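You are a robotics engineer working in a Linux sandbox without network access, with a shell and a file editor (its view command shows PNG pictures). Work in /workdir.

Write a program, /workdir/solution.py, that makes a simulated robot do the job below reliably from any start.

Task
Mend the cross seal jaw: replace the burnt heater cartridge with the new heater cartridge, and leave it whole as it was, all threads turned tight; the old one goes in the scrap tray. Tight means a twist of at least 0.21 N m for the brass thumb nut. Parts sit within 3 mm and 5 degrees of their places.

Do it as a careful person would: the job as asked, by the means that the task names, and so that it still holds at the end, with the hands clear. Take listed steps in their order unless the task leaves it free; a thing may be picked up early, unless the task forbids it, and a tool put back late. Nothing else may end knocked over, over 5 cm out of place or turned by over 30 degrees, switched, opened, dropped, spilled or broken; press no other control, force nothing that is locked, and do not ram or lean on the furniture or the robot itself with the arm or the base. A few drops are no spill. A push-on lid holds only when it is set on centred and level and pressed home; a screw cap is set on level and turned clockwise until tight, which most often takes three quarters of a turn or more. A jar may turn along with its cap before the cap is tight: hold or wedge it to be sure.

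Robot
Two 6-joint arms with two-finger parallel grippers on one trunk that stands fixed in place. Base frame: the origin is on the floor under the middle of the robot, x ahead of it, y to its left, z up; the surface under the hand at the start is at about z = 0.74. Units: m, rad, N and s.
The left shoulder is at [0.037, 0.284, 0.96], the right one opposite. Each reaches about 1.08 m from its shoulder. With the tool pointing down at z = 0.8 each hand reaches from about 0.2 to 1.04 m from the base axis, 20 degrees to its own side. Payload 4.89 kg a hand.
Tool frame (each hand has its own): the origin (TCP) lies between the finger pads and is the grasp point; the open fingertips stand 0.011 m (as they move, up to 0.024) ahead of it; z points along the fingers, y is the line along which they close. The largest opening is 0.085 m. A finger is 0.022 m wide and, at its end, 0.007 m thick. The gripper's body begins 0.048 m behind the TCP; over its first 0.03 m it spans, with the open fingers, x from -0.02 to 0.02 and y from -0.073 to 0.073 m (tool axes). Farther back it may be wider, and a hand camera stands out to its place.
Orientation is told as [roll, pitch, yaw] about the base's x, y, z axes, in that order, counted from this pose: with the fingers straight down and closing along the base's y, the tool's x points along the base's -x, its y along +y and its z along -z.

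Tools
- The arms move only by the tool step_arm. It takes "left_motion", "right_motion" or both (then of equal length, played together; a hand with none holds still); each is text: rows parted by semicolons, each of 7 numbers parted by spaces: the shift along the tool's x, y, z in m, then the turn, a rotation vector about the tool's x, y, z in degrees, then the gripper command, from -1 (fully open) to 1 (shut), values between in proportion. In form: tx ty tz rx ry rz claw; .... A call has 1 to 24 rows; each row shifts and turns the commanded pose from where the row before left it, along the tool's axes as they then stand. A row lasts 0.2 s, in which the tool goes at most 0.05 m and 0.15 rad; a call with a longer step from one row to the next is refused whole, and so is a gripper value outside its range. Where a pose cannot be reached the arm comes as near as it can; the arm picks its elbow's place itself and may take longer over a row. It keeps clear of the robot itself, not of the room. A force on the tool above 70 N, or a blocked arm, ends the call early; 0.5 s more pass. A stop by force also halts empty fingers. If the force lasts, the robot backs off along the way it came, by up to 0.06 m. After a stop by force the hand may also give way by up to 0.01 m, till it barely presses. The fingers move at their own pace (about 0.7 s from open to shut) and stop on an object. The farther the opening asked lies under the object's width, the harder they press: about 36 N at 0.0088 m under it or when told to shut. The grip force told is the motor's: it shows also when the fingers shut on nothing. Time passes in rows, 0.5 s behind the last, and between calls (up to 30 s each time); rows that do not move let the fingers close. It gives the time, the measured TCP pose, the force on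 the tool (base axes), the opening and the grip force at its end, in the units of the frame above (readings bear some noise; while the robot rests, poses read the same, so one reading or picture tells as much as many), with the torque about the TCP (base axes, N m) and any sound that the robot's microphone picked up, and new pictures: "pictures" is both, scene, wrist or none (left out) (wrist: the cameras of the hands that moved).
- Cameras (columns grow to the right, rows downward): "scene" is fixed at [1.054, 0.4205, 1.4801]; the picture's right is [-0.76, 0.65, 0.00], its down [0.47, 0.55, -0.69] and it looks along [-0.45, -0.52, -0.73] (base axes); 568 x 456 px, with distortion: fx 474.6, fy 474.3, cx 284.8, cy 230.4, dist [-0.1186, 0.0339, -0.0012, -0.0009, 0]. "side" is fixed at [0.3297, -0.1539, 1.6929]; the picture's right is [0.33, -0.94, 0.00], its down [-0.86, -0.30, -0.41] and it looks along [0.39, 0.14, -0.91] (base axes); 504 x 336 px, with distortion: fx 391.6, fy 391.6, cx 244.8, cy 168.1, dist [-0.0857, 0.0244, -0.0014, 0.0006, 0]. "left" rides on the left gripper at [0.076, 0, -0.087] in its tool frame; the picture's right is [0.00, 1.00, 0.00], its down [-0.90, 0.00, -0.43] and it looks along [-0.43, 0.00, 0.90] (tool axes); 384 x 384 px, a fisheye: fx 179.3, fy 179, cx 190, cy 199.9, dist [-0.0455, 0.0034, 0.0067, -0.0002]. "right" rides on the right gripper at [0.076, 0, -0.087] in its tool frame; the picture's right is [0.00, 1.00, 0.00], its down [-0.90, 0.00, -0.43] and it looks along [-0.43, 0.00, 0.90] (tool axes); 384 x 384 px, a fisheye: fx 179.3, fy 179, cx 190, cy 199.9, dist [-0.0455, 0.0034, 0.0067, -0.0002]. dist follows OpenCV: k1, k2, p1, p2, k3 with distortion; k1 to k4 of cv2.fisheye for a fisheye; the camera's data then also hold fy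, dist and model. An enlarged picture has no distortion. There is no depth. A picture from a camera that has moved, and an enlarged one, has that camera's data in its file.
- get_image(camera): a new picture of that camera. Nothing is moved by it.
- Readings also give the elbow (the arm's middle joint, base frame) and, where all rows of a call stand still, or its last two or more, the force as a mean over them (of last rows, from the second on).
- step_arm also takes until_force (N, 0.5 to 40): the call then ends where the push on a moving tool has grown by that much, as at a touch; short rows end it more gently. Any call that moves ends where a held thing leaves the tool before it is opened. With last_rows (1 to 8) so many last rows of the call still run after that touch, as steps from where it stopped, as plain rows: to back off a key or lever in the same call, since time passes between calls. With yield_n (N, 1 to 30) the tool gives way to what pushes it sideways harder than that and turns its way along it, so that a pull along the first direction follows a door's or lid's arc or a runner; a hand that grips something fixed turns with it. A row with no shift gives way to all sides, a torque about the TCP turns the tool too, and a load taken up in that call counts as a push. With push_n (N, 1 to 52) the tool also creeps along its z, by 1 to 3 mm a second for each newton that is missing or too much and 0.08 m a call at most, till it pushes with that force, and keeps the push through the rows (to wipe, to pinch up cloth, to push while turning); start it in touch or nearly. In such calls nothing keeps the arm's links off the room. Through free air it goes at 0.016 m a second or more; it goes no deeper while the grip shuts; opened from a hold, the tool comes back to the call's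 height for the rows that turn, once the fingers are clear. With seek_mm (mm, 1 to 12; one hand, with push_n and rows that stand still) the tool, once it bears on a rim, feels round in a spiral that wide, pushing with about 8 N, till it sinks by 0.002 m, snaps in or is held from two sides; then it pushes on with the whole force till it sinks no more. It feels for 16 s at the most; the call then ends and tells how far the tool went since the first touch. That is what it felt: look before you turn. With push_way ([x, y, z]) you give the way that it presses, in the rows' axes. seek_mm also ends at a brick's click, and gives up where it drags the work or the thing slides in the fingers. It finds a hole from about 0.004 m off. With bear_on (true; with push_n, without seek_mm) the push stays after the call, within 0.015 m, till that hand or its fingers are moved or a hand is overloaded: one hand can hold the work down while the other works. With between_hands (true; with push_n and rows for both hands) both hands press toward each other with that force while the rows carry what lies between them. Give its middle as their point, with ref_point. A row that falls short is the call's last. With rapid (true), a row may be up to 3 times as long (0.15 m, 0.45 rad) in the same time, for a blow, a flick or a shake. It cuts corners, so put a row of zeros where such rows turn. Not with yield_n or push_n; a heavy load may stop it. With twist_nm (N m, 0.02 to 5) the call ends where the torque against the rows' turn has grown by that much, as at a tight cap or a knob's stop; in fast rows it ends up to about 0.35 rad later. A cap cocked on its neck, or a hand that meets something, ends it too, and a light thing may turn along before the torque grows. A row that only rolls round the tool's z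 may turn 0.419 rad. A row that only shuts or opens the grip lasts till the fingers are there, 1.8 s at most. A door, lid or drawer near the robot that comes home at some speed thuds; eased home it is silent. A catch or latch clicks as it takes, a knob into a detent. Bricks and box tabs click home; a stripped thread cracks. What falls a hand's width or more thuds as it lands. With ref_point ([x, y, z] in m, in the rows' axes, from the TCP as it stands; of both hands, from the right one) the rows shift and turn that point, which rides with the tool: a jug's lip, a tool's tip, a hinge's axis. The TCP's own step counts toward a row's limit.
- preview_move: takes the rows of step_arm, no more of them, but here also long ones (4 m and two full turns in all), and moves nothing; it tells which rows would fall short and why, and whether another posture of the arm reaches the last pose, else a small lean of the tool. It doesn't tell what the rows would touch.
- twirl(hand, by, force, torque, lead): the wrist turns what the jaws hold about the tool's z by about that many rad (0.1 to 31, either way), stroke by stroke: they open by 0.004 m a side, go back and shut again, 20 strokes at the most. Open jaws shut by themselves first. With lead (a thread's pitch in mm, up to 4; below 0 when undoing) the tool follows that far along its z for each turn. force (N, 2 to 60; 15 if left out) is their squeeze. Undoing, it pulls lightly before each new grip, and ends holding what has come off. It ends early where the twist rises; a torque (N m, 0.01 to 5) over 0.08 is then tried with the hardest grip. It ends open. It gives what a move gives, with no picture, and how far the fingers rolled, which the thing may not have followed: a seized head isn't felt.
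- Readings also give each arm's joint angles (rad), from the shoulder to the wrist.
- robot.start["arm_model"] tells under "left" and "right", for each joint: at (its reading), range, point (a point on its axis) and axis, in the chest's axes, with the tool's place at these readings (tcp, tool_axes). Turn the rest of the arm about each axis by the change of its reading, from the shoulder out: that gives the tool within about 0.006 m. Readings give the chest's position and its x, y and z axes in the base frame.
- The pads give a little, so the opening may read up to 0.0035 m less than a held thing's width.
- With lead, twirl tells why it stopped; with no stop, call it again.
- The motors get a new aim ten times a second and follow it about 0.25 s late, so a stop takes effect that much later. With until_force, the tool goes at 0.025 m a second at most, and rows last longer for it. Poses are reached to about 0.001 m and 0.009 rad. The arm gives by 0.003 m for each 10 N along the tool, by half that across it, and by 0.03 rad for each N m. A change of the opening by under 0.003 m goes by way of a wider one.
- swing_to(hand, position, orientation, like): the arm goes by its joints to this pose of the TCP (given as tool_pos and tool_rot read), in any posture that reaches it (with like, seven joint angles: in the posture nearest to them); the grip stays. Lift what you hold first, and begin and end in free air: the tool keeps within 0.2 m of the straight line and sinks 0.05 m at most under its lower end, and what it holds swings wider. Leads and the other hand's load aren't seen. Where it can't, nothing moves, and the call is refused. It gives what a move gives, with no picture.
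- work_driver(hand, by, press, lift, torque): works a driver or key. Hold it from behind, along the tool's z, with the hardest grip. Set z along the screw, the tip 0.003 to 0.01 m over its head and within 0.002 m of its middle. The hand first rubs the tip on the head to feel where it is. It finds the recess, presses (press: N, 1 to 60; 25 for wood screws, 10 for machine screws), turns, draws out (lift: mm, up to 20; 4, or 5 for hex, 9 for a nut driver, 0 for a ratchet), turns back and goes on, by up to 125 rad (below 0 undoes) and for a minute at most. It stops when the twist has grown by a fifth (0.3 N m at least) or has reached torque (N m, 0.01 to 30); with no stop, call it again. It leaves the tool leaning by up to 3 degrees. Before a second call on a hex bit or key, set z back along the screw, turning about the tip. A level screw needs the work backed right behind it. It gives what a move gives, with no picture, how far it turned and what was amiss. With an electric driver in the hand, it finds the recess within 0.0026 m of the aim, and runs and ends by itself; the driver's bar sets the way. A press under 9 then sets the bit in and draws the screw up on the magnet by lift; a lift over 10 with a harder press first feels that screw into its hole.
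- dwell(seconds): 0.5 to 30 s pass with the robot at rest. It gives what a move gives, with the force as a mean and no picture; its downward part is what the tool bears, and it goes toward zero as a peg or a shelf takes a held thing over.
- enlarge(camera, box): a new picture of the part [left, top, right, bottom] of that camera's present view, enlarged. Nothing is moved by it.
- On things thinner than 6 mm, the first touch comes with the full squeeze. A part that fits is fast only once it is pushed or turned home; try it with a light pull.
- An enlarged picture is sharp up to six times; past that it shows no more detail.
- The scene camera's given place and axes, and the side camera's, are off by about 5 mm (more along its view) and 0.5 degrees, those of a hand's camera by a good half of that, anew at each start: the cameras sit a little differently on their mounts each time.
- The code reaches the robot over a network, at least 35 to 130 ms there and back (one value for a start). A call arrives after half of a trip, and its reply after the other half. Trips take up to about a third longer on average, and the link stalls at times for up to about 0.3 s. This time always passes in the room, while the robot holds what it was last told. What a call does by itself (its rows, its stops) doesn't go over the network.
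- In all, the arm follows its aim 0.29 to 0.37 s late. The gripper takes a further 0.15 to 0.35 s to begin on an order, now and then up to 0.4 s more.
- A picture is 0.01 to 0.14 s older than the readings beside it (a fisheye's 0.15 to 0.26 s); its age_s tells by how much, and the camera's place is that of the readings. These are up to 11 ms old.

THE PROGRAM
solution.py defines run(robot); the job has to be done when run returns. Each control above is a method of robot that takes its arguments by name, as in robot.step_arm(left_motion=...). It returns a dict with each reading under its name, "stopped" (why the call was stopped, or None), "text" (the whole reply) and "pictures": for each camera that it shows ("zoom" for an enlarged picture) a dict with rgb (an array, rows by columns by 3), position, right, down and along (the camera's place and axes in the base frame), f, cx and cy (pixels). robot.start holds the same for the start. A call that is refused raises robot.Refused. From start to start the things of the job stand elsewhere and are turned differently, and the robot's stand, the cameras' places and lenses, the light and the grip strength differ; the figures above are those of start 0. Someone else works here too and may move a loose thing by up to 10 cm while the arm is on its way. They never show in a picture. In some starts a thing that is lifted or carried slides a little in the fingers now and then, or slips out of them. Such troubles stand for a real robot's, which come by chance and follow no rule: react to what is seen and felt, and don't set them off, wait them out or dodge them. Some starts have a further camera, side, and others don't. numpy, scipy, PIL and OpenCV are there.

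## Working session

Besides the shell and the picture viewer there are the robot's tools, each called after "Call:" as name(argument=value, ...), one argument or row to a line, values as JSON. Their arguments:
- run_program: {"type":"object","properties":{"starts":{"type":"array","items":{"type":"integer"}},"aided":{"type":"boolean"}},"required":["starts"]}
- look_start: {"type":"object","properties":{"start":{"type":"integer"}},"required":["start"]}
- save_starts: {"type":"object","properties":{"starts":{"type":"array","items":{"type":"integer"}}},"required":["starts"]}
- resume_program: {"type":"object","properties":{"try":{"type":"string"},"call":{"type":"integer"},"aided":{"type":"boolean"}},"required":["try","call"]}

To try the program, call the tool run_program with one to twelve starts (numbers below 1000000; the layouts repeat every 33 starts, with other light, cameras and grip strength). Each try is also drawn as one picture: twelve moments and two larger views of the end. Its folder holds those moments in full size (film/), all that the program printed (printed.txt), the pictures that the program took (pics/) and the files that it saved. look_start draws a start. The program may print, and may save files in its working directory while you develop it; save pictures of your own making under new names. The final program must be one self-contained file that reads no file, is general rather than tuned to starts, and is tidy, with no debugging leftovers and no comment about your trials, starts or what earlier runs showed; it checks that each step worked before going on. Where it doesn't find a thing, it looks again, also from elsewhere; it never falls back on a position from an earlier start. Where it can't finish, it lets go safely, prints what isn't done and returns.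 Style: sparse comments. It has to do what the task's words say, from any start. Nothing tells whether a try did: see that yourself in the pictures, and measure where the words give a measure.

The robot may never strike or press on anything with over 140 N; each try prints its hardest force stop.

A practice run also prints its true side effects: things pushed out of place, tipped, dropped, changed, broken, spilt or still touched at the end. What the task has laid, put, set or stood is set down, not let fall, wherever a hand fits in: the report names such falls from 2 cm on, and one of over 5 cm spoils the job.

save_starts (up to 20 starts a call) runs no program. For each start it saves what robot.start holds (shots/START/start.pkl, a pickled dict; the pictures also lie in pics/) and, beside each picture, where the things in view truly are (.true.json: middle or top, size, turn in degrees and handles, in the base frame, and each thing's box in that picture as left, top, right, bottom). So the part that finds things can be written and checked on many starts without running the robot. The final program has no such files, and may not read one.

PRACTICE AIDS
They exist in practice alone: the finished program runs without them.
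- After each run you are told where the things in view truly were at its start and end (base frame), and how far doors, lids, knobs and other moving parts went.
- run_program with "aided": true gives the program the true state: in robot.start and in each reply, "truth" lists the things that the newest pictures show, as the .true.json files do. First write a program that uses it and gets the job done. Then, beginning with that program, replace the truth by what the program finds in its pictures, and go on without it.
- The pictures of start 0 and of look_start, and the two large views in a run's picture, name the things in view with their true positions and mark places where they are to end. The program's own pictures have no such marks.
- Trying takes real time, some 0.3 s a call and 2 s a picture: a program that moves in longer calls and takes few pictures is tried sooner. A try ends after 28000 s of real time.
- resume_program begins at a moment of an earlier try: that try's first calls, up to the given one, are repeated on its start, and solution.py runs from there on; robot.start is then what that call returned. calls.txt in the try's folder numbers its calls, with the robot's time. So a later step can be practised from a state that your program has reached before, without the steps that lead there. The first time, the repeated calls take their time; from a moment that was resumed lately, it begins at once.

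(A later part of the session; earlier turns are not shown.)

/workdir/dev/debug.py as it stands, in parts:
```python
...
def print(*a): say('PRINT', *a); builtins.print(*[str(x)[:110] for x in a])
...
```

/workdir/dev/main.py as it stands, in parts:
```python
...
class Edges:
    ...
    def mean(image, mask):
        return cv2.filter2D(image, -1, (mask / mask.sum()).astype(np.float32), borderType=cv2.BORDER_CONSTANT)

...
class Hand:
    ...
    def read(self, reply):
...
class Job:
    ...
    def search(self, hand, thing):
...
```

Call:
run_program(
  starts=[2031,2006,2028,2004,2018,2021],
  aided=true,
)

```text
start 2031: the program ran to its end; ended at 1044 s after 594 calls; force stops 0; side effects: none; picture: runs/047_start2031/film.png
truly, at the start (base frame, m): spare jaw block middle [0.705, 0.037, 0.78], turned -127.0 degrees; new heater cartridge middle [0.772, 0.215, 0.746], turned 7.0 degrees; ribbed crimp bar middle [0.705, 0.037, 0.784], turned -127.0 degrees; ceramic bush middle [0.746, 0.092, 0.798], turned -127.0 degrees; ceramic bush middle [0.665, -0.017, 0.798], turned -127.0 degrees; brass thumb nut middle [0.746, 0.092, 0.814], turned -127.0 degrees; brass thumb nut middle [0.665, -0.017, 0.814], turned -127.0 degrees; scrap tray top [0.745, -0.25, 0.744], turned -90.0 degrees; scrap tray middle [0.745, -0.25, 0.756], turned -90.0 degrees; jaw leaflet middle [1.004, -0.06, 0.873], turned -91.0 degrees
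truly, at the end (base frame, m): spare jaw block middle [0.705, 0.038, 0.78], turned -127.0 degrees; new heater cartridge middle [0.705, 0.036, 0.778], turned 53.0 degrees; ribbed crimp bar middle [0.706, 0.037, 0.784], turned -127.0 degrees; ceramic bush middle [0.746, 0.092, 0.798], turned -128.0 degrees; ceramic bush middle [0.664, -0.016, 0.798], turned -124.0 degrees; brass thumb nut middle [0.746, 0.092, 0.814], turned 50.0 degrees; brass thumb nut middle [0.665, -0.017, 0.814], turned 52.0 degrees; burnt heater cartridge middle [0.748, -0.255, 0.75], turned -91.0 degrees; scrap tray top [0.745, -0.25, 0.744], turned -90.0 degrees; scrap tray middle [0.745, -0.25, 0.756], turned -90.0 degrees
the fingers met something on the way to the crimp bar; trying again
the crimp bar slipped out of the fingers; trying again
undone []
turns on by 3.0 deg till the fingers slip
turns on by 2.0 deg till the fingers slip

start 2006: the program ran to its end; ended at 1266 s after 692 calls; force stops 0; side effects: none; picture: runs/047_start2006/film.png
truly, at the start (base frame, m): spare jaw block middle [0.887, 0.198, 0.78], turned -160.0 degrees; new heater cartridge middle [0.85, 0.357, 0.746], turned -159.0 degrees; ribbed crimp bar middle [0.887, 0.198, 0.784], turned -160.0 degrees; ceramic bush middle [0.951, 0.222, 0.798], turned -160.0 degrees; ceramic bush middle [0.823, 0.175, 0.798], turned -160.0 degrees; brass thumb nut middle [0.951, 0.222, 0.814], turned -160.0 degrees; brass thumb nut middle [0.823, 0.175, 0.814], turned -160.0 degrees; scrap tray top [0.895, -0.2, 0.744], turned -90.0 degrees
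truly, at the end (base frame, m): spare jaw block middle [0.879, 0.203, 0.78], turned -161.0 degrees; new heater cartridge middle [0.878, 0.202, 0.778], turned -161.0 degrees; ribbed crimp bar middle [0.88, 0.203, 0.784], turned -161.0 degrees; ceramic bush middle [0.944, 0.224, 0.798], turned -160.0 degrees; ceramic bush middle [0.815, 0.18, 0.798], turned -161.0 degrees; brass thumb nut middle [0.944, 0.225, 0.814], turned 15.0 degrees; brass thumb nut middle [0.815, 0.18, 0.814], turned 87.0 degrees; burnt heater cartridge middle [0.896, -0.2, 0.75], turned 90.0 degrees; scrap tray top [0.895, -0.2, 0.744], turned -90.0 degrees
the thumb nut slipped out of the fingers; trying again
the thumb nut slipped out of the fingers; trying again
undone []
turns on by 8.0 deg till the fingers slip
turns on by 3.0 deg till the fingers slip

start 2028: the program ran to its end; ended at 966 s after 563 calls; force stops 0; side effects: none; picture: runs/047_start2028/film.png
truly, at the start (base frame, m): spare jaw block middle [0.823, 0.143, 0.78], turned -90.0 degrees; new heater cartridge middle [0.937, 0.217, 0.746], turned -101.0 degrees; ribbed crimp bar middle [0.823, 0.143, 0.784], turned -90.0 degrees; ceramic bush middle [0.823, 0.211, 0.798], turned -90.0 degrees; ceramic bush middle [0.823, 0.075, 0.798], turned -90.0 degrees; brass thumb nut middle [0.823, 0.211, 0.814], turned -90.0 degrees; brass thumb nut middle [0.823, 0.075, 0.814], turned -90.0 degrees; scrap tray top [0.895, -0.2, 0.744], turned -90.0 degrees; scrap tray middle [0.895, -0.2, 0.756], turned -90.0 degrees
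truly, at the end (base frame, m): spare jaw block middle [0.823, 0.143, 0.78], turned -90.0 degrees; new heater cartridge middle [0.823, 0.142, 0.778], turned -90.0 degrees; ribbed crimp bar middle [0.823, 0.143, 0.784], turned -90.0 degrees; ceramic bush middle [0.824, 0.212, 0.798], turned -90.0 degrees; ceramic bush middle [0.823, 0.076, 0.798], turned -77.0 degrees; brass thumb nut middle [0.823, 0.211, 0.814], turned 89.0 degrees; brass thumb nut middle [0.823, 0.075, 0.814], turned 87.0 degrees; burnt heater cartridge middle [0.894, -0.198, 0.75], turned 90.0 degrees; scrap tray top [0.895, -0.2, 0.744], turned -90.0 degrees
the new cartridge does not sit right; trying again
undone []
turns on by 5.0 deg till the fingers slip
turns on by 2.0 deg till the fingers slip

start 2004: the program ran to its end; ended at 1153 s after 676 calls; force stops 0; side effects: none; picture: runs/047_start2004/film.png
truly, at the start (base frame, m): spare jaw block middle [0.86, 0.137, 0.78], turned -12.0 degrees; new heater cartridge middle [0.644, 0.33, 0.746], turned 110.0 degrees; ribbed crimp bar middle [0.86, 0.137, 0.784], turned -12.0 degrees; ceramic bush middle [0.793, 0.151, 0.798], turned -12.0 degrees; ceramic bush middle [0.926, 0.123, 0.798], turned -12.0 degrees; brass thumb nut middle [0.793, 0.151, 0.814], turned -12.0 degrees; brass thumb nut middle [0.926, 0.123, 0.814], turned -12.0 degrees; scrap tray top [0.845, -0.2, 0.744], turned -90.0 degrees
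truly, at the end (base frame, m): spare jaw block middle [0.851, 0.143, 0.78], turned -13.0 degrees; new heater cartridge middle [0.85, 0.143, 0.779], turned 167.0 degrees; ribbed crimp bar middle [0.852, 0.142, 0.784], turned -13.0 degrees; ceramic bush middle [0.784, 0.158, 0.798], turned -24.0 degrees; ceramic bush middle [0.918, 0.127, 0.798], turned -26.0 degrees; brass thumb nut middle [0.785, 0.157, 0.814], turned 164.0 degrees; brass thumb nut middle [0.917, 0.128, 0.814], turned 170.0 degrees; burnt heater cartridge middle [0.846, -0.204, 0.751], turned 90.0 degrees; scrap tray top [0.845, -0.2, 0.744], turned -90.0 degrees
the new cartridge does not sit right; trying again
the new cartridge does not sit right; trying again
the fingers missed the ceramic bush; trying again
undone []
turns on by 6.0 deg till the fingers slip
turns on by 3.0 deg till the fingers slip

start 2018: the program ran to its end; ended at 959 s after 533 calls; force stops 0; side effects: none; picture: runs/047_start2018/film.png
truly, at the start (base frame, m): spare jaw block middle [0.708, 0.211, 0.78], turned -45.0 degrees; new heater cartridge middle [0.707, 0.447, 0.746], turned 142.0 degrees; ribbed crimp bar middle [0.708, 0.211, 0.784], turned -45.0 degrees; ceramic bush middle [0.66, 0.259, 0.798], turned -45.0 degrees; ceramic bush middle [0.756, 0.162, 0.798], turned -45.0 degrees; brass thumb nut middle [0.66, 0.259, 0.814], turned -45.0 degrees; brass thumb nut middle [0.756, 0.162, 0.814], turned -45.0 degrees; scrap tray top [0.706, -0.039, 0.744], turned 179.0 degrees; scrap tray middle [0.706, -0.039, 0.756], turned 179.0 degrees
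truly, at the end (base frame, m): spare jaw block middle [0.708, 0.211, 0.78], turned -45.0 degrees; new heater cartridge middle [0.708, 0.212, 0.779], turned 135.0 degrees; ribbed crimp bar middle [0.709, 0.211, 0.784], turned -45.0 degrees; ceramic bush middle [0.66, 0.259, 0.798], turned -45.0 degrees; ceramic bush middle [0.755, 0.163, 0.798], turned -45.0 degrees; brass thumb nut middle [0.66, 0.259, 0.814], turned 133.0 degrees; brass thumb nut middle [0.756, 0.162, 0.814], turned 133.0 degrees; burnt heater cartridge middle [0.705, -0.041, 0.75], turned -2.0 degrees; scrap tray top [0.706, -0.039, 0.744], turned 179.0 degrees
the fingers missed the crimp bar; trying again
undone []
turns on by 3.0 deg till the fingers slip
turns on by 2.0 deg till the fingers slip

start 2021: the program ran to its end; ended at 1000 s after 566 calls; force stops 0; side effects: none; picture: runs/047_start2021/film.png
truly, at the start (base frame, m): spare jaw block middle [0.633, 0.138, 0.78], turned -74.0 degrees; new heater cartridge middle [0.761, 0.178, 0.746], turned -93.0 degrees; ribbed crimp bar middle [0.633, 0.138, 0.784], turned -74.0 degrees; ceramic bush middle [0.614, 0.203, 0.798], turned -74.0 degrees; ceramic bush middle [0.651, 0.072, 0.798], turned -74.0 degrees; brass thumb nut middle [0.614, 0.203, 0.814], turned -74.0 degrees; brass thumb nut middle [0.651, 0.072, 0.814], turned -74.0 degrees; scrap tray top [0.745, -0.2, 0.744], turned -90.0 degrees; scrap tray middle [0.745, -0.2, 0.756], turned -90.0 degrees
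truly, at the end (base frame, m): spare jaw block middle [0.632, 0.138, 0.78], turned -74.0 degrees; new heater cartridge middle [0.632, 0.138, 0.779], turned 106.0 degrees; ribbed crimp bar middle [0.632, 0.138, 0.784], turned -74.0 degrees; ceramic bush middle [0.614, 0.204, 0.798], turned -74.0 degrees; ceramic bush middle [0.65, 0.072, 0.798], turned -74.0 degrees; brass thumb nut middle [0.614, 0.203, 0.814], turned 102.0 degrees; brass thumb nut middle [0.651, 0.072, 0.814], turned 103.0 degrees; burnt heater cartridge middle [0.747, -0.205, 0.75], turned 90.0 degrees; scrap tray top [0.745, -0.2, 0.744], turned -90.0 degrees; scrap tray middle [0.745, -0.2, 0.756], turned -90.0 degrees
the new cartridge does not sit right; trying again
undone []
turns on by 5.0 deg till the fingers slip
turns on by 2.0 deg till the fingers slip
```

```bash
cd /workdir; cmp dev/main.py solution.py; grep -n "TWISTS" dev/main.py; ls runs | tail -3; for s in 2028 2004 2021; do echo "== $s"; awk '/== put_on new/{p=1} /== put_on crimp/{p=0} p' runs/047_start$s/log.txt | sed 's/array//g; s/  */ /g' | cut -c1-150; done
```

```text
27:TWISTS = (0.45, 0.45, 0.45, 0.35)  # N m; the last is for fingers that slip on the nut
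994:        for twist in TWISTS:
047_start2021
047_start2028
047_start2031
== 2028
 408.7 == put_on new cartridge
 421.4 see v25 new cartridge (0.937 0.218 79) q 1.00 moved 0.1 err [-1.6 -0.2] 0.0 tilt 0 
 432.1 shut left [937.1 218.7 765.8] 0.0122 [-0.2 -0.1 -0.1]
 433.8 lifted new cartridge w 0.0122 off [ 0.2 -0. 25.8] in hand [ 1.6 -0.2 19.2] tilt 0
 439.0 see v26 jaw (0.823 0.143 89) q 0.99 moved 0.5 err [ 0. -0.4] -0.2 tilt 0 
 445.4 sink True dz 0.7 F [-0.3 0.3 2.6] in hand [ 3. 0.3 18.6] tilt 1
 457.4 tap 0.7879 +3.9 F [ 0.6 0. -0.4]
 457.4 PRINT the new cartridge does not sit right; trying again
 459.1 see v27 jaw (0.823 0.143 89) q 0.99 moved 0.4 err [-0.2 -0.1] -0.2 tilt 0 
 472.6 lifted new cartridge w 0.0124 off [-0.2 -0. 28.3] in hand [ 2.1 0.6 20.1] tilt 2
 484.5 down True (0.740 0.325)
 486.1 see v28 new cartridge (0.739 0.324 68) q 1.00 moved 2.9 err [-0.4 1. ] -0.3 tilt 0 
 496.1 shut left [739.7 323.6 765.4] 0.0125 [-0.1 0.1 0.2]
 497.8 lifted new cartridge w 0.0125 off [ 0.1 0. 25.4] in hand [ 0.6 0.7 18.7] tilt 0
 504.1 see v29 jaw (0.823 0.143 89) q 0.99 moved 0.6 err [ 0.3 -0.2] -0.2 tilt 0 
 509.6 sink True dz 0.2 F [-0.6 0.5 4. ] in hand [ 0.5 0.5 19.1] tilt 0
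 522.0 tap 0.7844 +0.4 F [-0.3 -0.6 0.3]
 531.0 tap 0.7840 -0.0 F [-0.1 -0.6 0.1]
== 2004
 444.9 == put_on new cartridge
 456.2 see v26 new cartridge (0.645 0.329 -70) q 1.00 moved 0.1 err [-1.1 0.3] -0.5 tilt 0 
 469.2 shut left [644.8 329.3 766.1] 0.0127 [-0. 0.2 -0.2]
 470.9 lifted new cartridge w 0.0127 off [-0.1 -0. 26.1] in hand [-0.1 -0.1 19.9] tilt 0
 479.2 see v27 jaw (0.838 0.150 -12) q 0.99 moved 0.6 err [ 0.2 -0.1] -0.2 tilt 0 
 486.1 sink True dz 0.3 F [0.1 0.6 2.3] in hand [-0.1 -0.2 19.2] tilt 2
 498.9 tap 0.7869 +2.9 F [-0.1 -1.1 0.1]
 498.9 PRINT the new cartridge does not sit right; trying again
 500.7 see v28 jaw (0.838 0.150 -12) q 0.98 moved 0.4 err [-0.2 0.2] -0.3 tilt 0 
 514.6 lifted new cartridge w 0.0123 off [ 0.4 -0. 28.4] in hand [ 1.3 -0.3 22. ] tilt 0
 525.5 down True (0.840 0.335)
 528.2 see v29 new cartridge (0.840 0.335 -12) q 1.00 moved 1.1 err [-0.6 0.6] -0.1 tilt 0 
 539.6 shut left [839.7 336. 765.8] 0.0125 [-0.2 0.1 0.1]
 541.4 lifted new cartridge w 0.0125 off [-0.1 -0. 25.8] in hand [-0. -0.2 19.6] tilt 0
 545.5 see v30 jaw (0.838 0.150 -12) q 0.98 moved 0.4 err [ 0.2 -0. ] -0.3 tilt 0 
 552.6 sink True dz 0.6 F [0.1 0.3 1.8] in hand [ 0.2 0.4 19.5] tilt 1
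 566.1 tap 0.7883 +4.3 F [ 0. -0.5 0.3]
 566.1 PRINT the new cartridge does not sit right; trying again
 567.9 see v31 jaw (0.838 0.150 -12) q 0.98 moved 0.4 err [-0. 0.2] -0.2 tilt 0 
 581.2 lifted new cartridge w 0.0123 off [ 0.2 -0. 28.1] in hand [ 1.8 -0.4 20.1] tilt 2
 592.1 down True (0.840 0.335)
 594.9 see v32 new cartridge (0.839 0.335 -11) q 1.00 moved 1.0 err [-0.3 -0.3] 0.1 tilt 0 
 605.8 shut left [839.2 334.4 764.8] 0.0121 [-0. -0.3 -0.1]
 607.5 lifted new cartridge w 0.0121 off [ 0. 0. 24.8] in hand [ 0.3 0.1 18.7] tilt 1
 611.7 see v33 jaw (0.838 0.150 -12) q 1.00 moved 0.3 err [ 0.2 -0. ] -0.1 tilt 0 
 617.6 sink True dz 0.3 F [-0.6 1.6 2.2] in hand [-0. -0.2 18.2] tilt 1
 630.7 tap 0.7842 +0.2 F [-0.5 -0.4 -0.1]
 639.9 tap 0.7841 +0.1 F [-0.3 -0.6 -0.1]
== 2021
 419.4 == put_on new cartridge
 431.3 see v25 new cartridge (0.761 0.179 87) q 1.00 moved 0.6 err [-0.9 0.1] 0.5 tilt 0 
 444.2 shut left [761.2 178.4 765.4] 0.012 [ 0.1 -0.1 -0.1]
 446.0 lifted new cartridge w 0.012 off [-0.4 0. 25.4] in hand [ 0.4 0. 19.1] tilt 0
 452.1 see v26 jaw (0.632 0.137 -74) q 0.98 moved 0.2 err [-0.5 -0.1] -0.4 tilt 0 
 459.0 sink True dz 0.4 F [-0.2 0.1 2.9] in hand [ 0.2 -0.1 19.3] tilt 1
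 471.8 tap 0.7881 +4.1 F [-0.1 0.9 -0.5]
 471.8 PRINT the new cartridge does not sit right; trying again
 473.5 see v27 jaw (0.632 0.138 -74) q 1.00 moved 0.2 err [-0.4 0.2] -0.3 tilt 0 
 487.8 lifted new cartridge w 0.0123 off [-0.6 -0. 28.3] in hand [ 1.8 -0.1 20.3] tilt 2
 498.3 down True (0.735 0.165)
 500.0 see v28 new cartridge (0.737 0.166 -74) q 1.00 moved 1.5 err [-1. 0.5] 0.5 tilt 0 
 512.6 shut left [736. 164.6 765.7] 0.0124 [ 0.1 -0.1 -0.1]
 514.4 lifted new cartridge w 0.0124 off [ 1.3 0. 25.7] in hand [ 1.4 0.2 19.4] tilt 0
 518.0 see v29 jaw (0.632 0.137 -74) q 0.99 moved 0.2 err [-0.6 0. ] -0.4 tilt 0 
 525.0 sink True dz 0.3 F [-1.1 0.7 4.5] in hand [ 2.1 0. 19.2] tilt 0
 538.1 tap 0.7842 +0.2 F [-0.5 1. -0.3]
 547.0 tap 0.7841 +0.1 F [ 0. -0.2 0.3]cmp: EOF on ‘dev/main.py’ after byte 52791, line 1141
```

```bash
cd /workdir; python3 - <<'EOF'
import glob,re,numpy as np
rows=[]
for f in sorted(glob.glob('runs/03[3-9]*/log.txt')+glob.glob('runs/04*/log.txt')):
    L=open(f).read().split('\n'); ec=ej=ih=None; off=None
    for i,l in enumerate(L):
        m=re.search(r'see v\d+ new cartridge .*err \[\s*(\S+)\s+(\S+)\s*\].*tilt 0 $',l)
        if m: ec=float(m[1])
        m=re.search(r'lifted new cartridge .*off \[\s*(\S+) .*in hand \[\s*(\S+)',l)
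        if m: off,ih=float(m[1]),float(m[2]); st=i
        m=re.search(r'see v\d+ jaw .*err \[\s*(\S+)',l)
        if m: ej=float(m[1])
        m=re.search(r'sink True .*in hand \[\s*(\S+).*tilt (\d+)',l)
        if m and off is not None and i-st<5 and ec is not None:
            taps=[float(re.search(r'tap \S+ (\S+)',x)[1]) for x in L[i+1:i+3] if ' tap ' in x and 'None' not in x]
            if taps: rows.append((ec,ej,ih-off,float(m[1])-off,int(m[2]),taps[0],taps[-1]))
            off=None
a=np.array(rows); bad=(a[:,5]>2)|(a[:,6]>2)
print(len(a),'bad',bad.sum(),'first end',(a[:,5]>2).sum(),'other end',((a[:,5]<=2)&(a[:,6]>2)).sum())
ok=np.abs(a[:,0])<4
print('means: err cart %.2f err jaw %.2f inhand-off %.2f'%tuple(a[ok,:3].mean(0)),'sd',a[ok,:3].std(0).round(2))
print('jaw-cart good %.2f +- %.2f'%((a[ok&~bad,1]-a[ok&~bad,0]).mean(),(a[ok&~bad,1]-a[ok&~bad,0]).std()))
print(a[bad])
EOF
grep -n "NEW = \|BURNT = " dev/main.py
```

```text
33 bad 6 first end 6 other end 0
means: err cart -0.58 err jaw 0.15 inhand-off 0.64 sd [0.49 0.4  0.39]
jaw-cart good 0.66 +- 0.54
[[-0.8  0.6  1.   1.2  2.   3.2  3.2]
 [-0.1  0.8  1.1  0.9 11.   4.1  4.1]
 [-1.1  0.2  0.   0.   2.   2.9  2.9]
 [-0.6  0.2  0.1  0.3  1.   4.3  4.3]
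 [-0.9 -0.5  0.8  0.6  1.   4.1  4.1]
 [-1.6  0.   1.4  2.8  1.   3.9  3.9]]
90:NEW = Kind('grey', roller(0.0054, 0.0945) + [0, 0, 0.0006], 0.1, 0.012, 0.012, 0.0256, 0.002)
91:BURNT = Kind('dark', roller(0.0058, 0.08), 0.1, 0.012, 0.012, 0.0256, 0.002)
```

```bash
cd /workdir; wc -l dev/main.py solution.py; sed -n 1,330p dev/main.py
```

```text
  1141 dev/main.py
  1273 solution.py
  2414 total
"""Replaces the heater cartridge of a cross seal jaw.

A pose is x, y, z, yaw in the base frame, with z at the thing's underside.
"""
from collections import namedtuple
from itertools import permutations

import cv2
import numpy as np
from scipy import ndimage
from scipy.spatial.transform import Rotation as Rot

TABLE = 0.74
HOVER = TABLE + 0.13
LOW = TABLE + 0.044
CAMERA = np.array([0.076, 0, -0.087])
DOWN = np.diag([-1.0, 1.0, -1.0])
TIP = 0.0239
REACH = 0.915
APART = 0.22
BLOCK_TOP = 0.036
STUD = 0.068
STUD_TOP = 0.08
THREAD = 0.0082
PITCH = 0.00125
STROKE = 5.9
TWISTS = (0.45, 0.45, 0.45, 0.35)  # N m; the last is for fingers that slip on the nut
BACK, FORTH, ASIDE = np.array([[0, -0.48, 0], [0, 1.09, 0], [0.8, 0, 0]])
PROBES = [(0, 0), (1.7, 0), (-1.7, 0), (0.9, 1.5), (-0.9, -1.5), (0.9, -1.5), (-0.9, 1.5),
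          (3.4, 0), (-3.4, 0), (2.6, 1.5), (-2.6, -1.5), (2.6, -1.5), (-2.6, 1.5)]
CELL = 0.005
GRID = np.stack(np.meshgrid(np.arange(0.35, 1.1, CELL), np.arange(-0.45, 0.65, CELL), [TABLE], indexing='ij'), -1)[:, :, 0]
VANTAGES = [(0.70, 0.12, 1.06), (0.82, 0.20, 1.05), (0.72, -0.08, 1.05), (0.76, 0.38, 1.05), (0.56, 0.15, 1.05)]

norm = np.linalg.norm


class Failed(Exception):
    """The job cannot go on."""


class Retry(Exception):
    """A step went wrong and may be begun again."""


class Lost(Retry):
    """A part did not stay in the hand."""

    def __init__(self, thing, how):
        super().__init__('the %s %s' % (thing.name, how))
        self.thing = thing


def rz(angle):
    return Rot.from_rotvec([0, 0, angle]).as_matrix()


def nearest(angle, to=0.0, period=np.pi):
    return to + (angle - to + period / 2) % period - period / 2


def placed(points, pose):
    return points @ rz(pose[3]).T + pose[:3]


def among(cells, point):
    return (norm(cells[..., :2] - point[:2], axis=-1) < CELL).any()


def box(length, width, low, high):
    return np.array([[x * length / 2, y * width / 2, z] for x in (-1, 1) for y in (-1, 1) for z in (low, high)])


def drum(radius, low, high):
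    t = np.linspace(0, 2 * np.pi, 40, endpoint=False)
    return np.vstack([np.c_[radius * np.cos(t), radius * np.sin(t), np.full(40, z)] for z in (low, high)])


def roller(radius, length):
    return drum(radius, -length / 2, length / 2)[:, ::-1] + [0, 0, radius]


# body is the convex shape seen in that colour, to within blur; grip is the TCP's height over the underside
Kind = namedtuple('Kind', 'colour body length width height grip blur', defaults=[0.0012])
JAW = Kind('red', box(0.22, 0.09, 0.0045, 0.012), 0.22, 0.09, 0.012, 0.046)
TRAY = Kind('orange', box(0.178, 0.118, 0.003, 0.031), 0.18, 0.12, 0.032, None, 0.002)
NUT = Kind('brass', drum(0.0148, 0.006, 0.017), 0.03, 0.03, 0.017, 0.026)
BUSH = Kind('grey', drum(0.011, 0.0005, 0.0155), 0.022, 0.022, 0.016, 0.0265)
BAR = Kind('grey', box(0.16, 0.034, 0.0135, 0.014), 0.16, 0.034, 0.017, 0.0265)
NEW = Kind('grey', roller(0.0054, 0.0945) + [0, 0, 0.0006], 0.1, 0.012, 0.012, 0.0256, 0.002)
BURNT = Kind('dark', roller(0.0058, 0.08), 0.1, 0.012, 0.012, 0.0256, 0.002)
NUT_ON_EDGE = Kind('brass', roller(0.0148, 0.011), 0.011, 0.03, 0.03, 0.033)
BUSH_ON_EDGE = Kind('grey', roller(0.011, 0.016), 0.016, 0.022, 0.022, 0.0295)
BAR_ON_EDGE = Kind('grey', box(0.16, 0.015, 0.0335, 0.034), 0.16, 0.017, 0.034, 0.042, 0.002)


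class Thing:
    def __init__(self, name, kind, home=None, fitted=False, on_edge=None):
        self.name, self.kind, self.fitted, self.on_edge = name, kind, fitted, on_edge
        self.home = None if home is None else np.array(home)
        self.pose, self.askew, self.fallen, self.missed = None, False, False, []
        self.slim = kind.width < 0.02

    def goes_low(self):
        """A cartridge is held by the very fingertips, so it is carried just over the block and round the studs."""
        return self.slim and not self.askew

    def misses_at(self, pose):
        return sum(norm(pose[:2] - place) < 0.008 for place in self.missed)

    def distance(self, points):
        """From the thing's footprint."""
        local = np.abs((points - self.pose[:3]) @ rz(self.pose[3]))[..., :2]
        return norm(np.maximum(local - [self.kind.length / 2, self.kind.width / 2], 0), axis=-1)


# Seeing

class View:
    def __init__(self, pic, hand):
        self.pic, self.pos, self.rot, self.width = pic, hand.pos, hand.rot, hand.width
        self.rgb = pic['rgb'].astype(np.float32) + 4
        self.set_mount(hand.mount)
        if hand.wood is None:
            hand.wood = np.median(self.rgb[60:220, 100:280], (0, 1))
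        tint = np.log(self.rgb / hand.wood)
        table = np.ptp(tint, axis=-1) < 0.15
        self.wood = np.median(self.rgb[table], 0) if table.mean() > 0.1 else hand.wood

    def set_mount(self, mount):
        self.calibrated = mount.any()
        self.eye = self.pos + self.rot @ (CAMERA + mount[:3])
        self.axes = Rot.from_rotvec(self.rot @ mount[3:]).apply([self.pic[k] for k in ('right', 'down', 'along')])

    def pixels(self, points):
        pic = self.pic
        x, y, z = np.moveaxis((points - self.eye) @ self.axes.T, -1, 0)
        if pic.get('model') == 'fisheye':
            r = np.hypot(x, y) + 1e-9
            t = np.arctan2(r, z)
            k = t * np.polyval([*pic['dist'][::-1], 1], t * t) / r
        else:
            k = 1 / np.maximum(z, 1e-3)
        return np.stack([pic['f'] * k * x + pic['cx'], pic.get('fy', pic['f']) * k * y + pic['cy']], -1)

    def sees(self, points):
        """Which points lie in the picture and not behind the fingers."""
        uv = self.pixels(points)
        ok = ((uv > 2) & (uv < np.array(self.rgb.shape[1::-1]) - 3)).all(-1)
        if self.pic.get('model') == 'fisheye':
            ok &= np.hypot(uv[..., 0] - self.pic['cx'], uv[..., 1] - self.pic['cy']) < 0.97 * self.pic['f']
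        eye = (self.eye - self.pos) @ self.rot
        x, y, z = np.moveaxis((points - self.eye) @ self.rot, -1, 0)
        x = np.minimum(x, -1e-9)
        enter = (0.0125 - eye[0]) / x
        leave = np.minimum(np.minimum((-0.012 - eye[0]) / x, 1), (0.025 - eye[2]) / np.maximum(z, 1e-9))
        depth = eye[2] + enter * z
        between = (np.abs(eye[1] + leave * y) < self.width / 2 - 0.001) & (depth > -0.025)
        return ok & ((enter > 1) | (depth > 0.026) | between)

    def likeness(self, colour):
        """About 1 where a pixel has that colour and 0 on the table."""
        r, g, b = np.moveaxis(self.rgb / self.wood, -1, 0)
        red, yellow, grey = (r - g) / (r + g) / 0.25, (g - b) / (g + b) / 0.22, (b - r) / (b + r) / 0.19
        dark = (0.8 - (r + g + b) / 3) / 0.4
        value = {'red': red - np.maximum(yellow, 0),
                 'orange': np.minimum(red * 1.5, yellow * 1.5),
                 'brass': yellow - np.maximum(2 * red - 0.8, 0),
                 'grey': grey,
                 'dark': dark,
                 'any': np.max([red, yellow, grey], 0)}[colour]
        return np.clip(value, -0.2, 1.2)

    @staticmethod
    def sample(image, uv):
        uv = uv.astype(np.float32)
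        return cv2.remap(image, uv[..., 0], uv[..., 1], cv2.INTER_LINEAR, borderMode=cv2.BORDER_REPLICATE)


def outline(view, body, pose):
    """Points of a convex body along its outline in the picture, and the outward directions there."""
    uv = view.pixels(placed(body, pose))
    hull = cv2.convexHull(uv.astype(np.float32), returnPoints=False)[:, 0]
    after = np.roll(hull, -1)
    side = uv[after] - uv[hull]
    length = norm(side, axis=1) + 1e-9
    end = np.cumsum(length)
    at = np.linspace(0, end[-1], 160, endpoint=False)
    i = np.searchsorted(end, at)
    back = ((end[i] - at) / length[i])[:, None]
    return back * body[hull[i]] + (1 - back) * body[after[i]], side[i][:, ::-1] * [1, -1] / length[i, None]


def behind_jaw(points, eye):
    """Which points of the plate the parts above it may hide, in the jaw's frame."""
    hit = np.zeros(len(points), bool)
    for z in np.arange(0.014, 0.09, 0.006):
        x, y, _ = np.abs(points + (eye - points) * ((z - points[:, 2]) / (eye[2] - points[:, 2]))[:, None]).T
        hit |= (x < 0.09) & (y < 0.023) if z < 0.055 else np.hypot(x - STUD, y) < 0.018
    return hit


class Edges:
    """Where a thing's colour ends in a picture, searched within span of its expected outline."""

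    def __init__(self, view, kind, pose, span):
        points, normal = outline(view, kind.body, pose)
        seen = view.sees(placed(points, pose))
        if kind is JAW:
            seen &= ~behind_jaw(points, (view.eye - pose[:3]) @ rz(pose[3]))
        if kind is BUSH:
            seen &= points[:, 2] > 0.015  # its glossy wall mirrors the table
        uv = view.pixels(placed(points, pose))
        scale = view.pic['f'] / ((pose[:3] - view.eye) @ view.axes[2])
        reach = np.clip(span * scale, 2.5, 60)
        steps = np.arange(-reach - 2, reach + 2.01, 0.5)
        across = view.sample(view.likeness(kind.colour), uv[:, None] + normal[:, None] * steps[:, None])
        fall = -ndimage.gaussian_filter1d(across, 2.0, axis=1, order=1, mode='nearest')
        best = 4 + np.argmax(fall[:, 4:-4] * (1 - 0.4 * (steps[4:-4] / reach) ** 2), 1)
        a, b, c = (fall[np.arange(len(best)), best + k] for k in (-1, 0, 1))
        shift = steps[best] + np.clip(0.25 * (c - a) / np.maximum(2 * b - a - c, 1e-6), -0.5, 0.5)
        good = seen & (b > 0.035)
        axis = np.diff(view.pixels(placed(np.array([[0, 0, 0], [0.01, 0, 0]]), pose)), axis=0)[0]
        ends = [normal @ axis * way > 0.7 * norm(axis) for way in (-1, 1) if kind.length > 3 * kind.width]
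        self.ends = [end[good] / max(end.sum(), 1) for end in ends]
        self.view, self.expected = view, max(seen.sum(), 60)
        self.points, self.found, self.normal = points[good], (uv + normal * shift[:, None])[good], normal[good] / scale

    def miss(self, pose):
        return ((self.view.pixels(placed(self.points, pose)) - self.found) * self.normal).sum(1)

    def quality(self, pose, within):
        """The share of the outline that fits; of a long thing both ends must fit too."""
        miss = np.abs(self.miss(pose))
        return min([(miss < within).sum() / self.expected] + [2 * end @ (miss < 2 * within) for end in self.ends])


def solve(residual, x, scale, spread):
    """Robust Gauss-Newton; spread is how far from zero each unknown is expected to lie."""
    prior = (0.001 / np.array(spread)) ** 2
    for _ in range(4):
        r = residual(x)
        jac = np.stack([residual(x + d) - r for d in np.eye(len(x)) * 1e-5], 1) / 1e-5
        weighed = jac.T / (1 + (r / scale) ** 2)
        x = x - np.linalg.solve(weighed @ jac + np.diag(prior), weighed @ r + prior * x)
    return x


def fit(view, kind, pose):
    """Lays the thing's outline on the picture: gives its pose and the share of the outline that fits."""
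    turn = 1e-6 if kind.length == kind.width else 1
    z, height = pose[2], 1e-7 if view.calibrated or kind.width < 0.05 else 0.003
    for span in (0.008, 0.005, 0.003, 0.002):
        found = Edges(view, kind, pose, span)
        pose = pose + solve(lambda x: found.miss(pose + x), np.zeros(4), span / 3, [0.02, 0.02, height, turn])
    return np.array([*pose[:2], z, pose[3]]), Edges(view, kind, pose, 2 * kind.blur).quality(pose, kind.blur)


def best_fit(view, kind, pose):
    turns = np.linspace(-1.3, 1.3, 7) if kind.length < kind.width else [0]
    best = max((fit(view, kind, pose + [0, 0, 0, turn]) for turn in turns), key=lambda result: result[1])
    for x, y, turn in np.vstack([np.zeros(3), np.eye(3), -np.eye(3), [[0, 0, 2], [0, 0, -2]]]):
        if best[1] < 0.9:
            start = best[0] if best[1] > 0.3 else pose
            start = np.r_[placed(np.array([x, y, 0]) * 0.005, start), start[3] + 0.1 * turn * (kind.length > kind.width)]
            best = max(best, fit(view, kind, start), key=lambda result: result[1])
    best[0][3] = nearest(best[0][3], pose[3])
    return best


def calibrate(views, pose):
    """How the camera sits on its mount, from several views of the jaw's plate."""
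    def misses(x):
        for view in views:
            view.set_mount(x[4:])
        return np.concatenate([edges.miss(pose + x[:4]) for edges in found])

    x = np.zeros(10)
    for span in (0.008, 0.005, 0.003, 0.002, 0.002):
        found = [Edges(view, JAW, pose + x[:4], span) for view in views]
        x = solve(misses, x, span / 4, [1, 1, 1e-7, 1] + [0.003] * 3 + [0.005] * 3)
    misses(x)
    return x[4:], pose + x[:4], min(edges.quality(pose + x[:4], 0.0007) for edges in found)


def candidates(view, kind, centre, half, level=TABLE):
    """Places where a patch of the thing's shape and colour stands out, as (score, pose)."""
    cell = 0.004 if kind.width > 0.05 else 0.0025
    t = np.arange(-half, half, cell)
    grid = np.stack(np.meshgrid(centre[0] + t, centre[1] + t, [level + 0.7 * kind.height], indexing='ij'), -1)[:, :, 0]
    uv, seen = view.pixels(grid), view.sees(grid).astype(np.float32)
    own, other, grey = (np.clip(view.sample(view.likeness(c), uv), 0, 1) * seen for c in (kind.colour, 'any', 'grey'))
    around = np.maximum(own, (1 if kind is JAW else 0.5 if level == TABLE else 0.2) * other) + 0.3 * (1 - seen)

    def mean(image, mask):
        return cv2.filter2D(image, -1, (mask / mask.sum()).astype(np.float32), borderType=cv2.BORDER_CONSTANT)

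    n = int((np.hypot(kind.length, kind.width) / 2 + 0.02) / cell)
    x, y = np.mgrid[-n:n + 1, -n:n + 1] * cell
    is_round = kind.length == kind.width
    gap = 0.008 if kind.width > 0.05 else 0.003
    best, angle = np.zeros_like(own), np.zeros_like(own)
    for yaw in [0] if is_round else np.radians(np.arange(-90, 90, 6)):
        u, v = x * np.cos(yaw) + y * np.sin(yaw), y * np.cos(yaw) - x * np.sin(yaw)
        along, aside = np.abs(u) - kind.length / 2, np.abs(v) - kind.width / 2
        out = np.hypot(u, v) - kind.width / 2 if is_round else np.maximum(along, aside)
        rim = (out > gap) & (out < gap + 0.008)
        inside = mean(own, (out < 0) & (out > -0.02))
        ends = along > aside
        sides = [mean(around, rim & part) for part in (ends & (u > 0), ends & (u < 0), ~ends & (v > 0), ~ends & (v < 0))]
        score = inside - 0.5 * np.max(sides, 0) - 0.5 * np.mean(sides, 0)
        angle[score > best] = yaw
        best = np.maximum(best, score)
    best *= mean(grey + 0.7 * (1 - seen), np.ones((int(0.1 / cell),) * 2)) < 0.55
    peaks = np.argwhere((best == ndimage.maximum_filter(best, int(max(0.03, kind.length / 2) / cell))) & (best > 0.2))
    return [(best[i, j], np.array([*grid[i, j, :2], TABLE, angle[i, j]])) for i, j in peaks]


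# Moving

class Hand:
    def __init__(self, robot, side):
        self.robot, self.side = robot, side
        self.sign = 1 if side == 'left' else -1
        self.base, self.rest = np.array([0.06, 0.42 * self.sign]), np.array([0.48, 0.36 * self.sign, 1.05])
        self.mount, self.wood, self.lens = np.zeros(6), None, None
        self.held, self.offset, self.claw = None, np.zeros(3), -1.0
        self.yaw, self.lean = 0.0, np.zeros(3)
        self.read(robot.start)
        self.take_measured()
```

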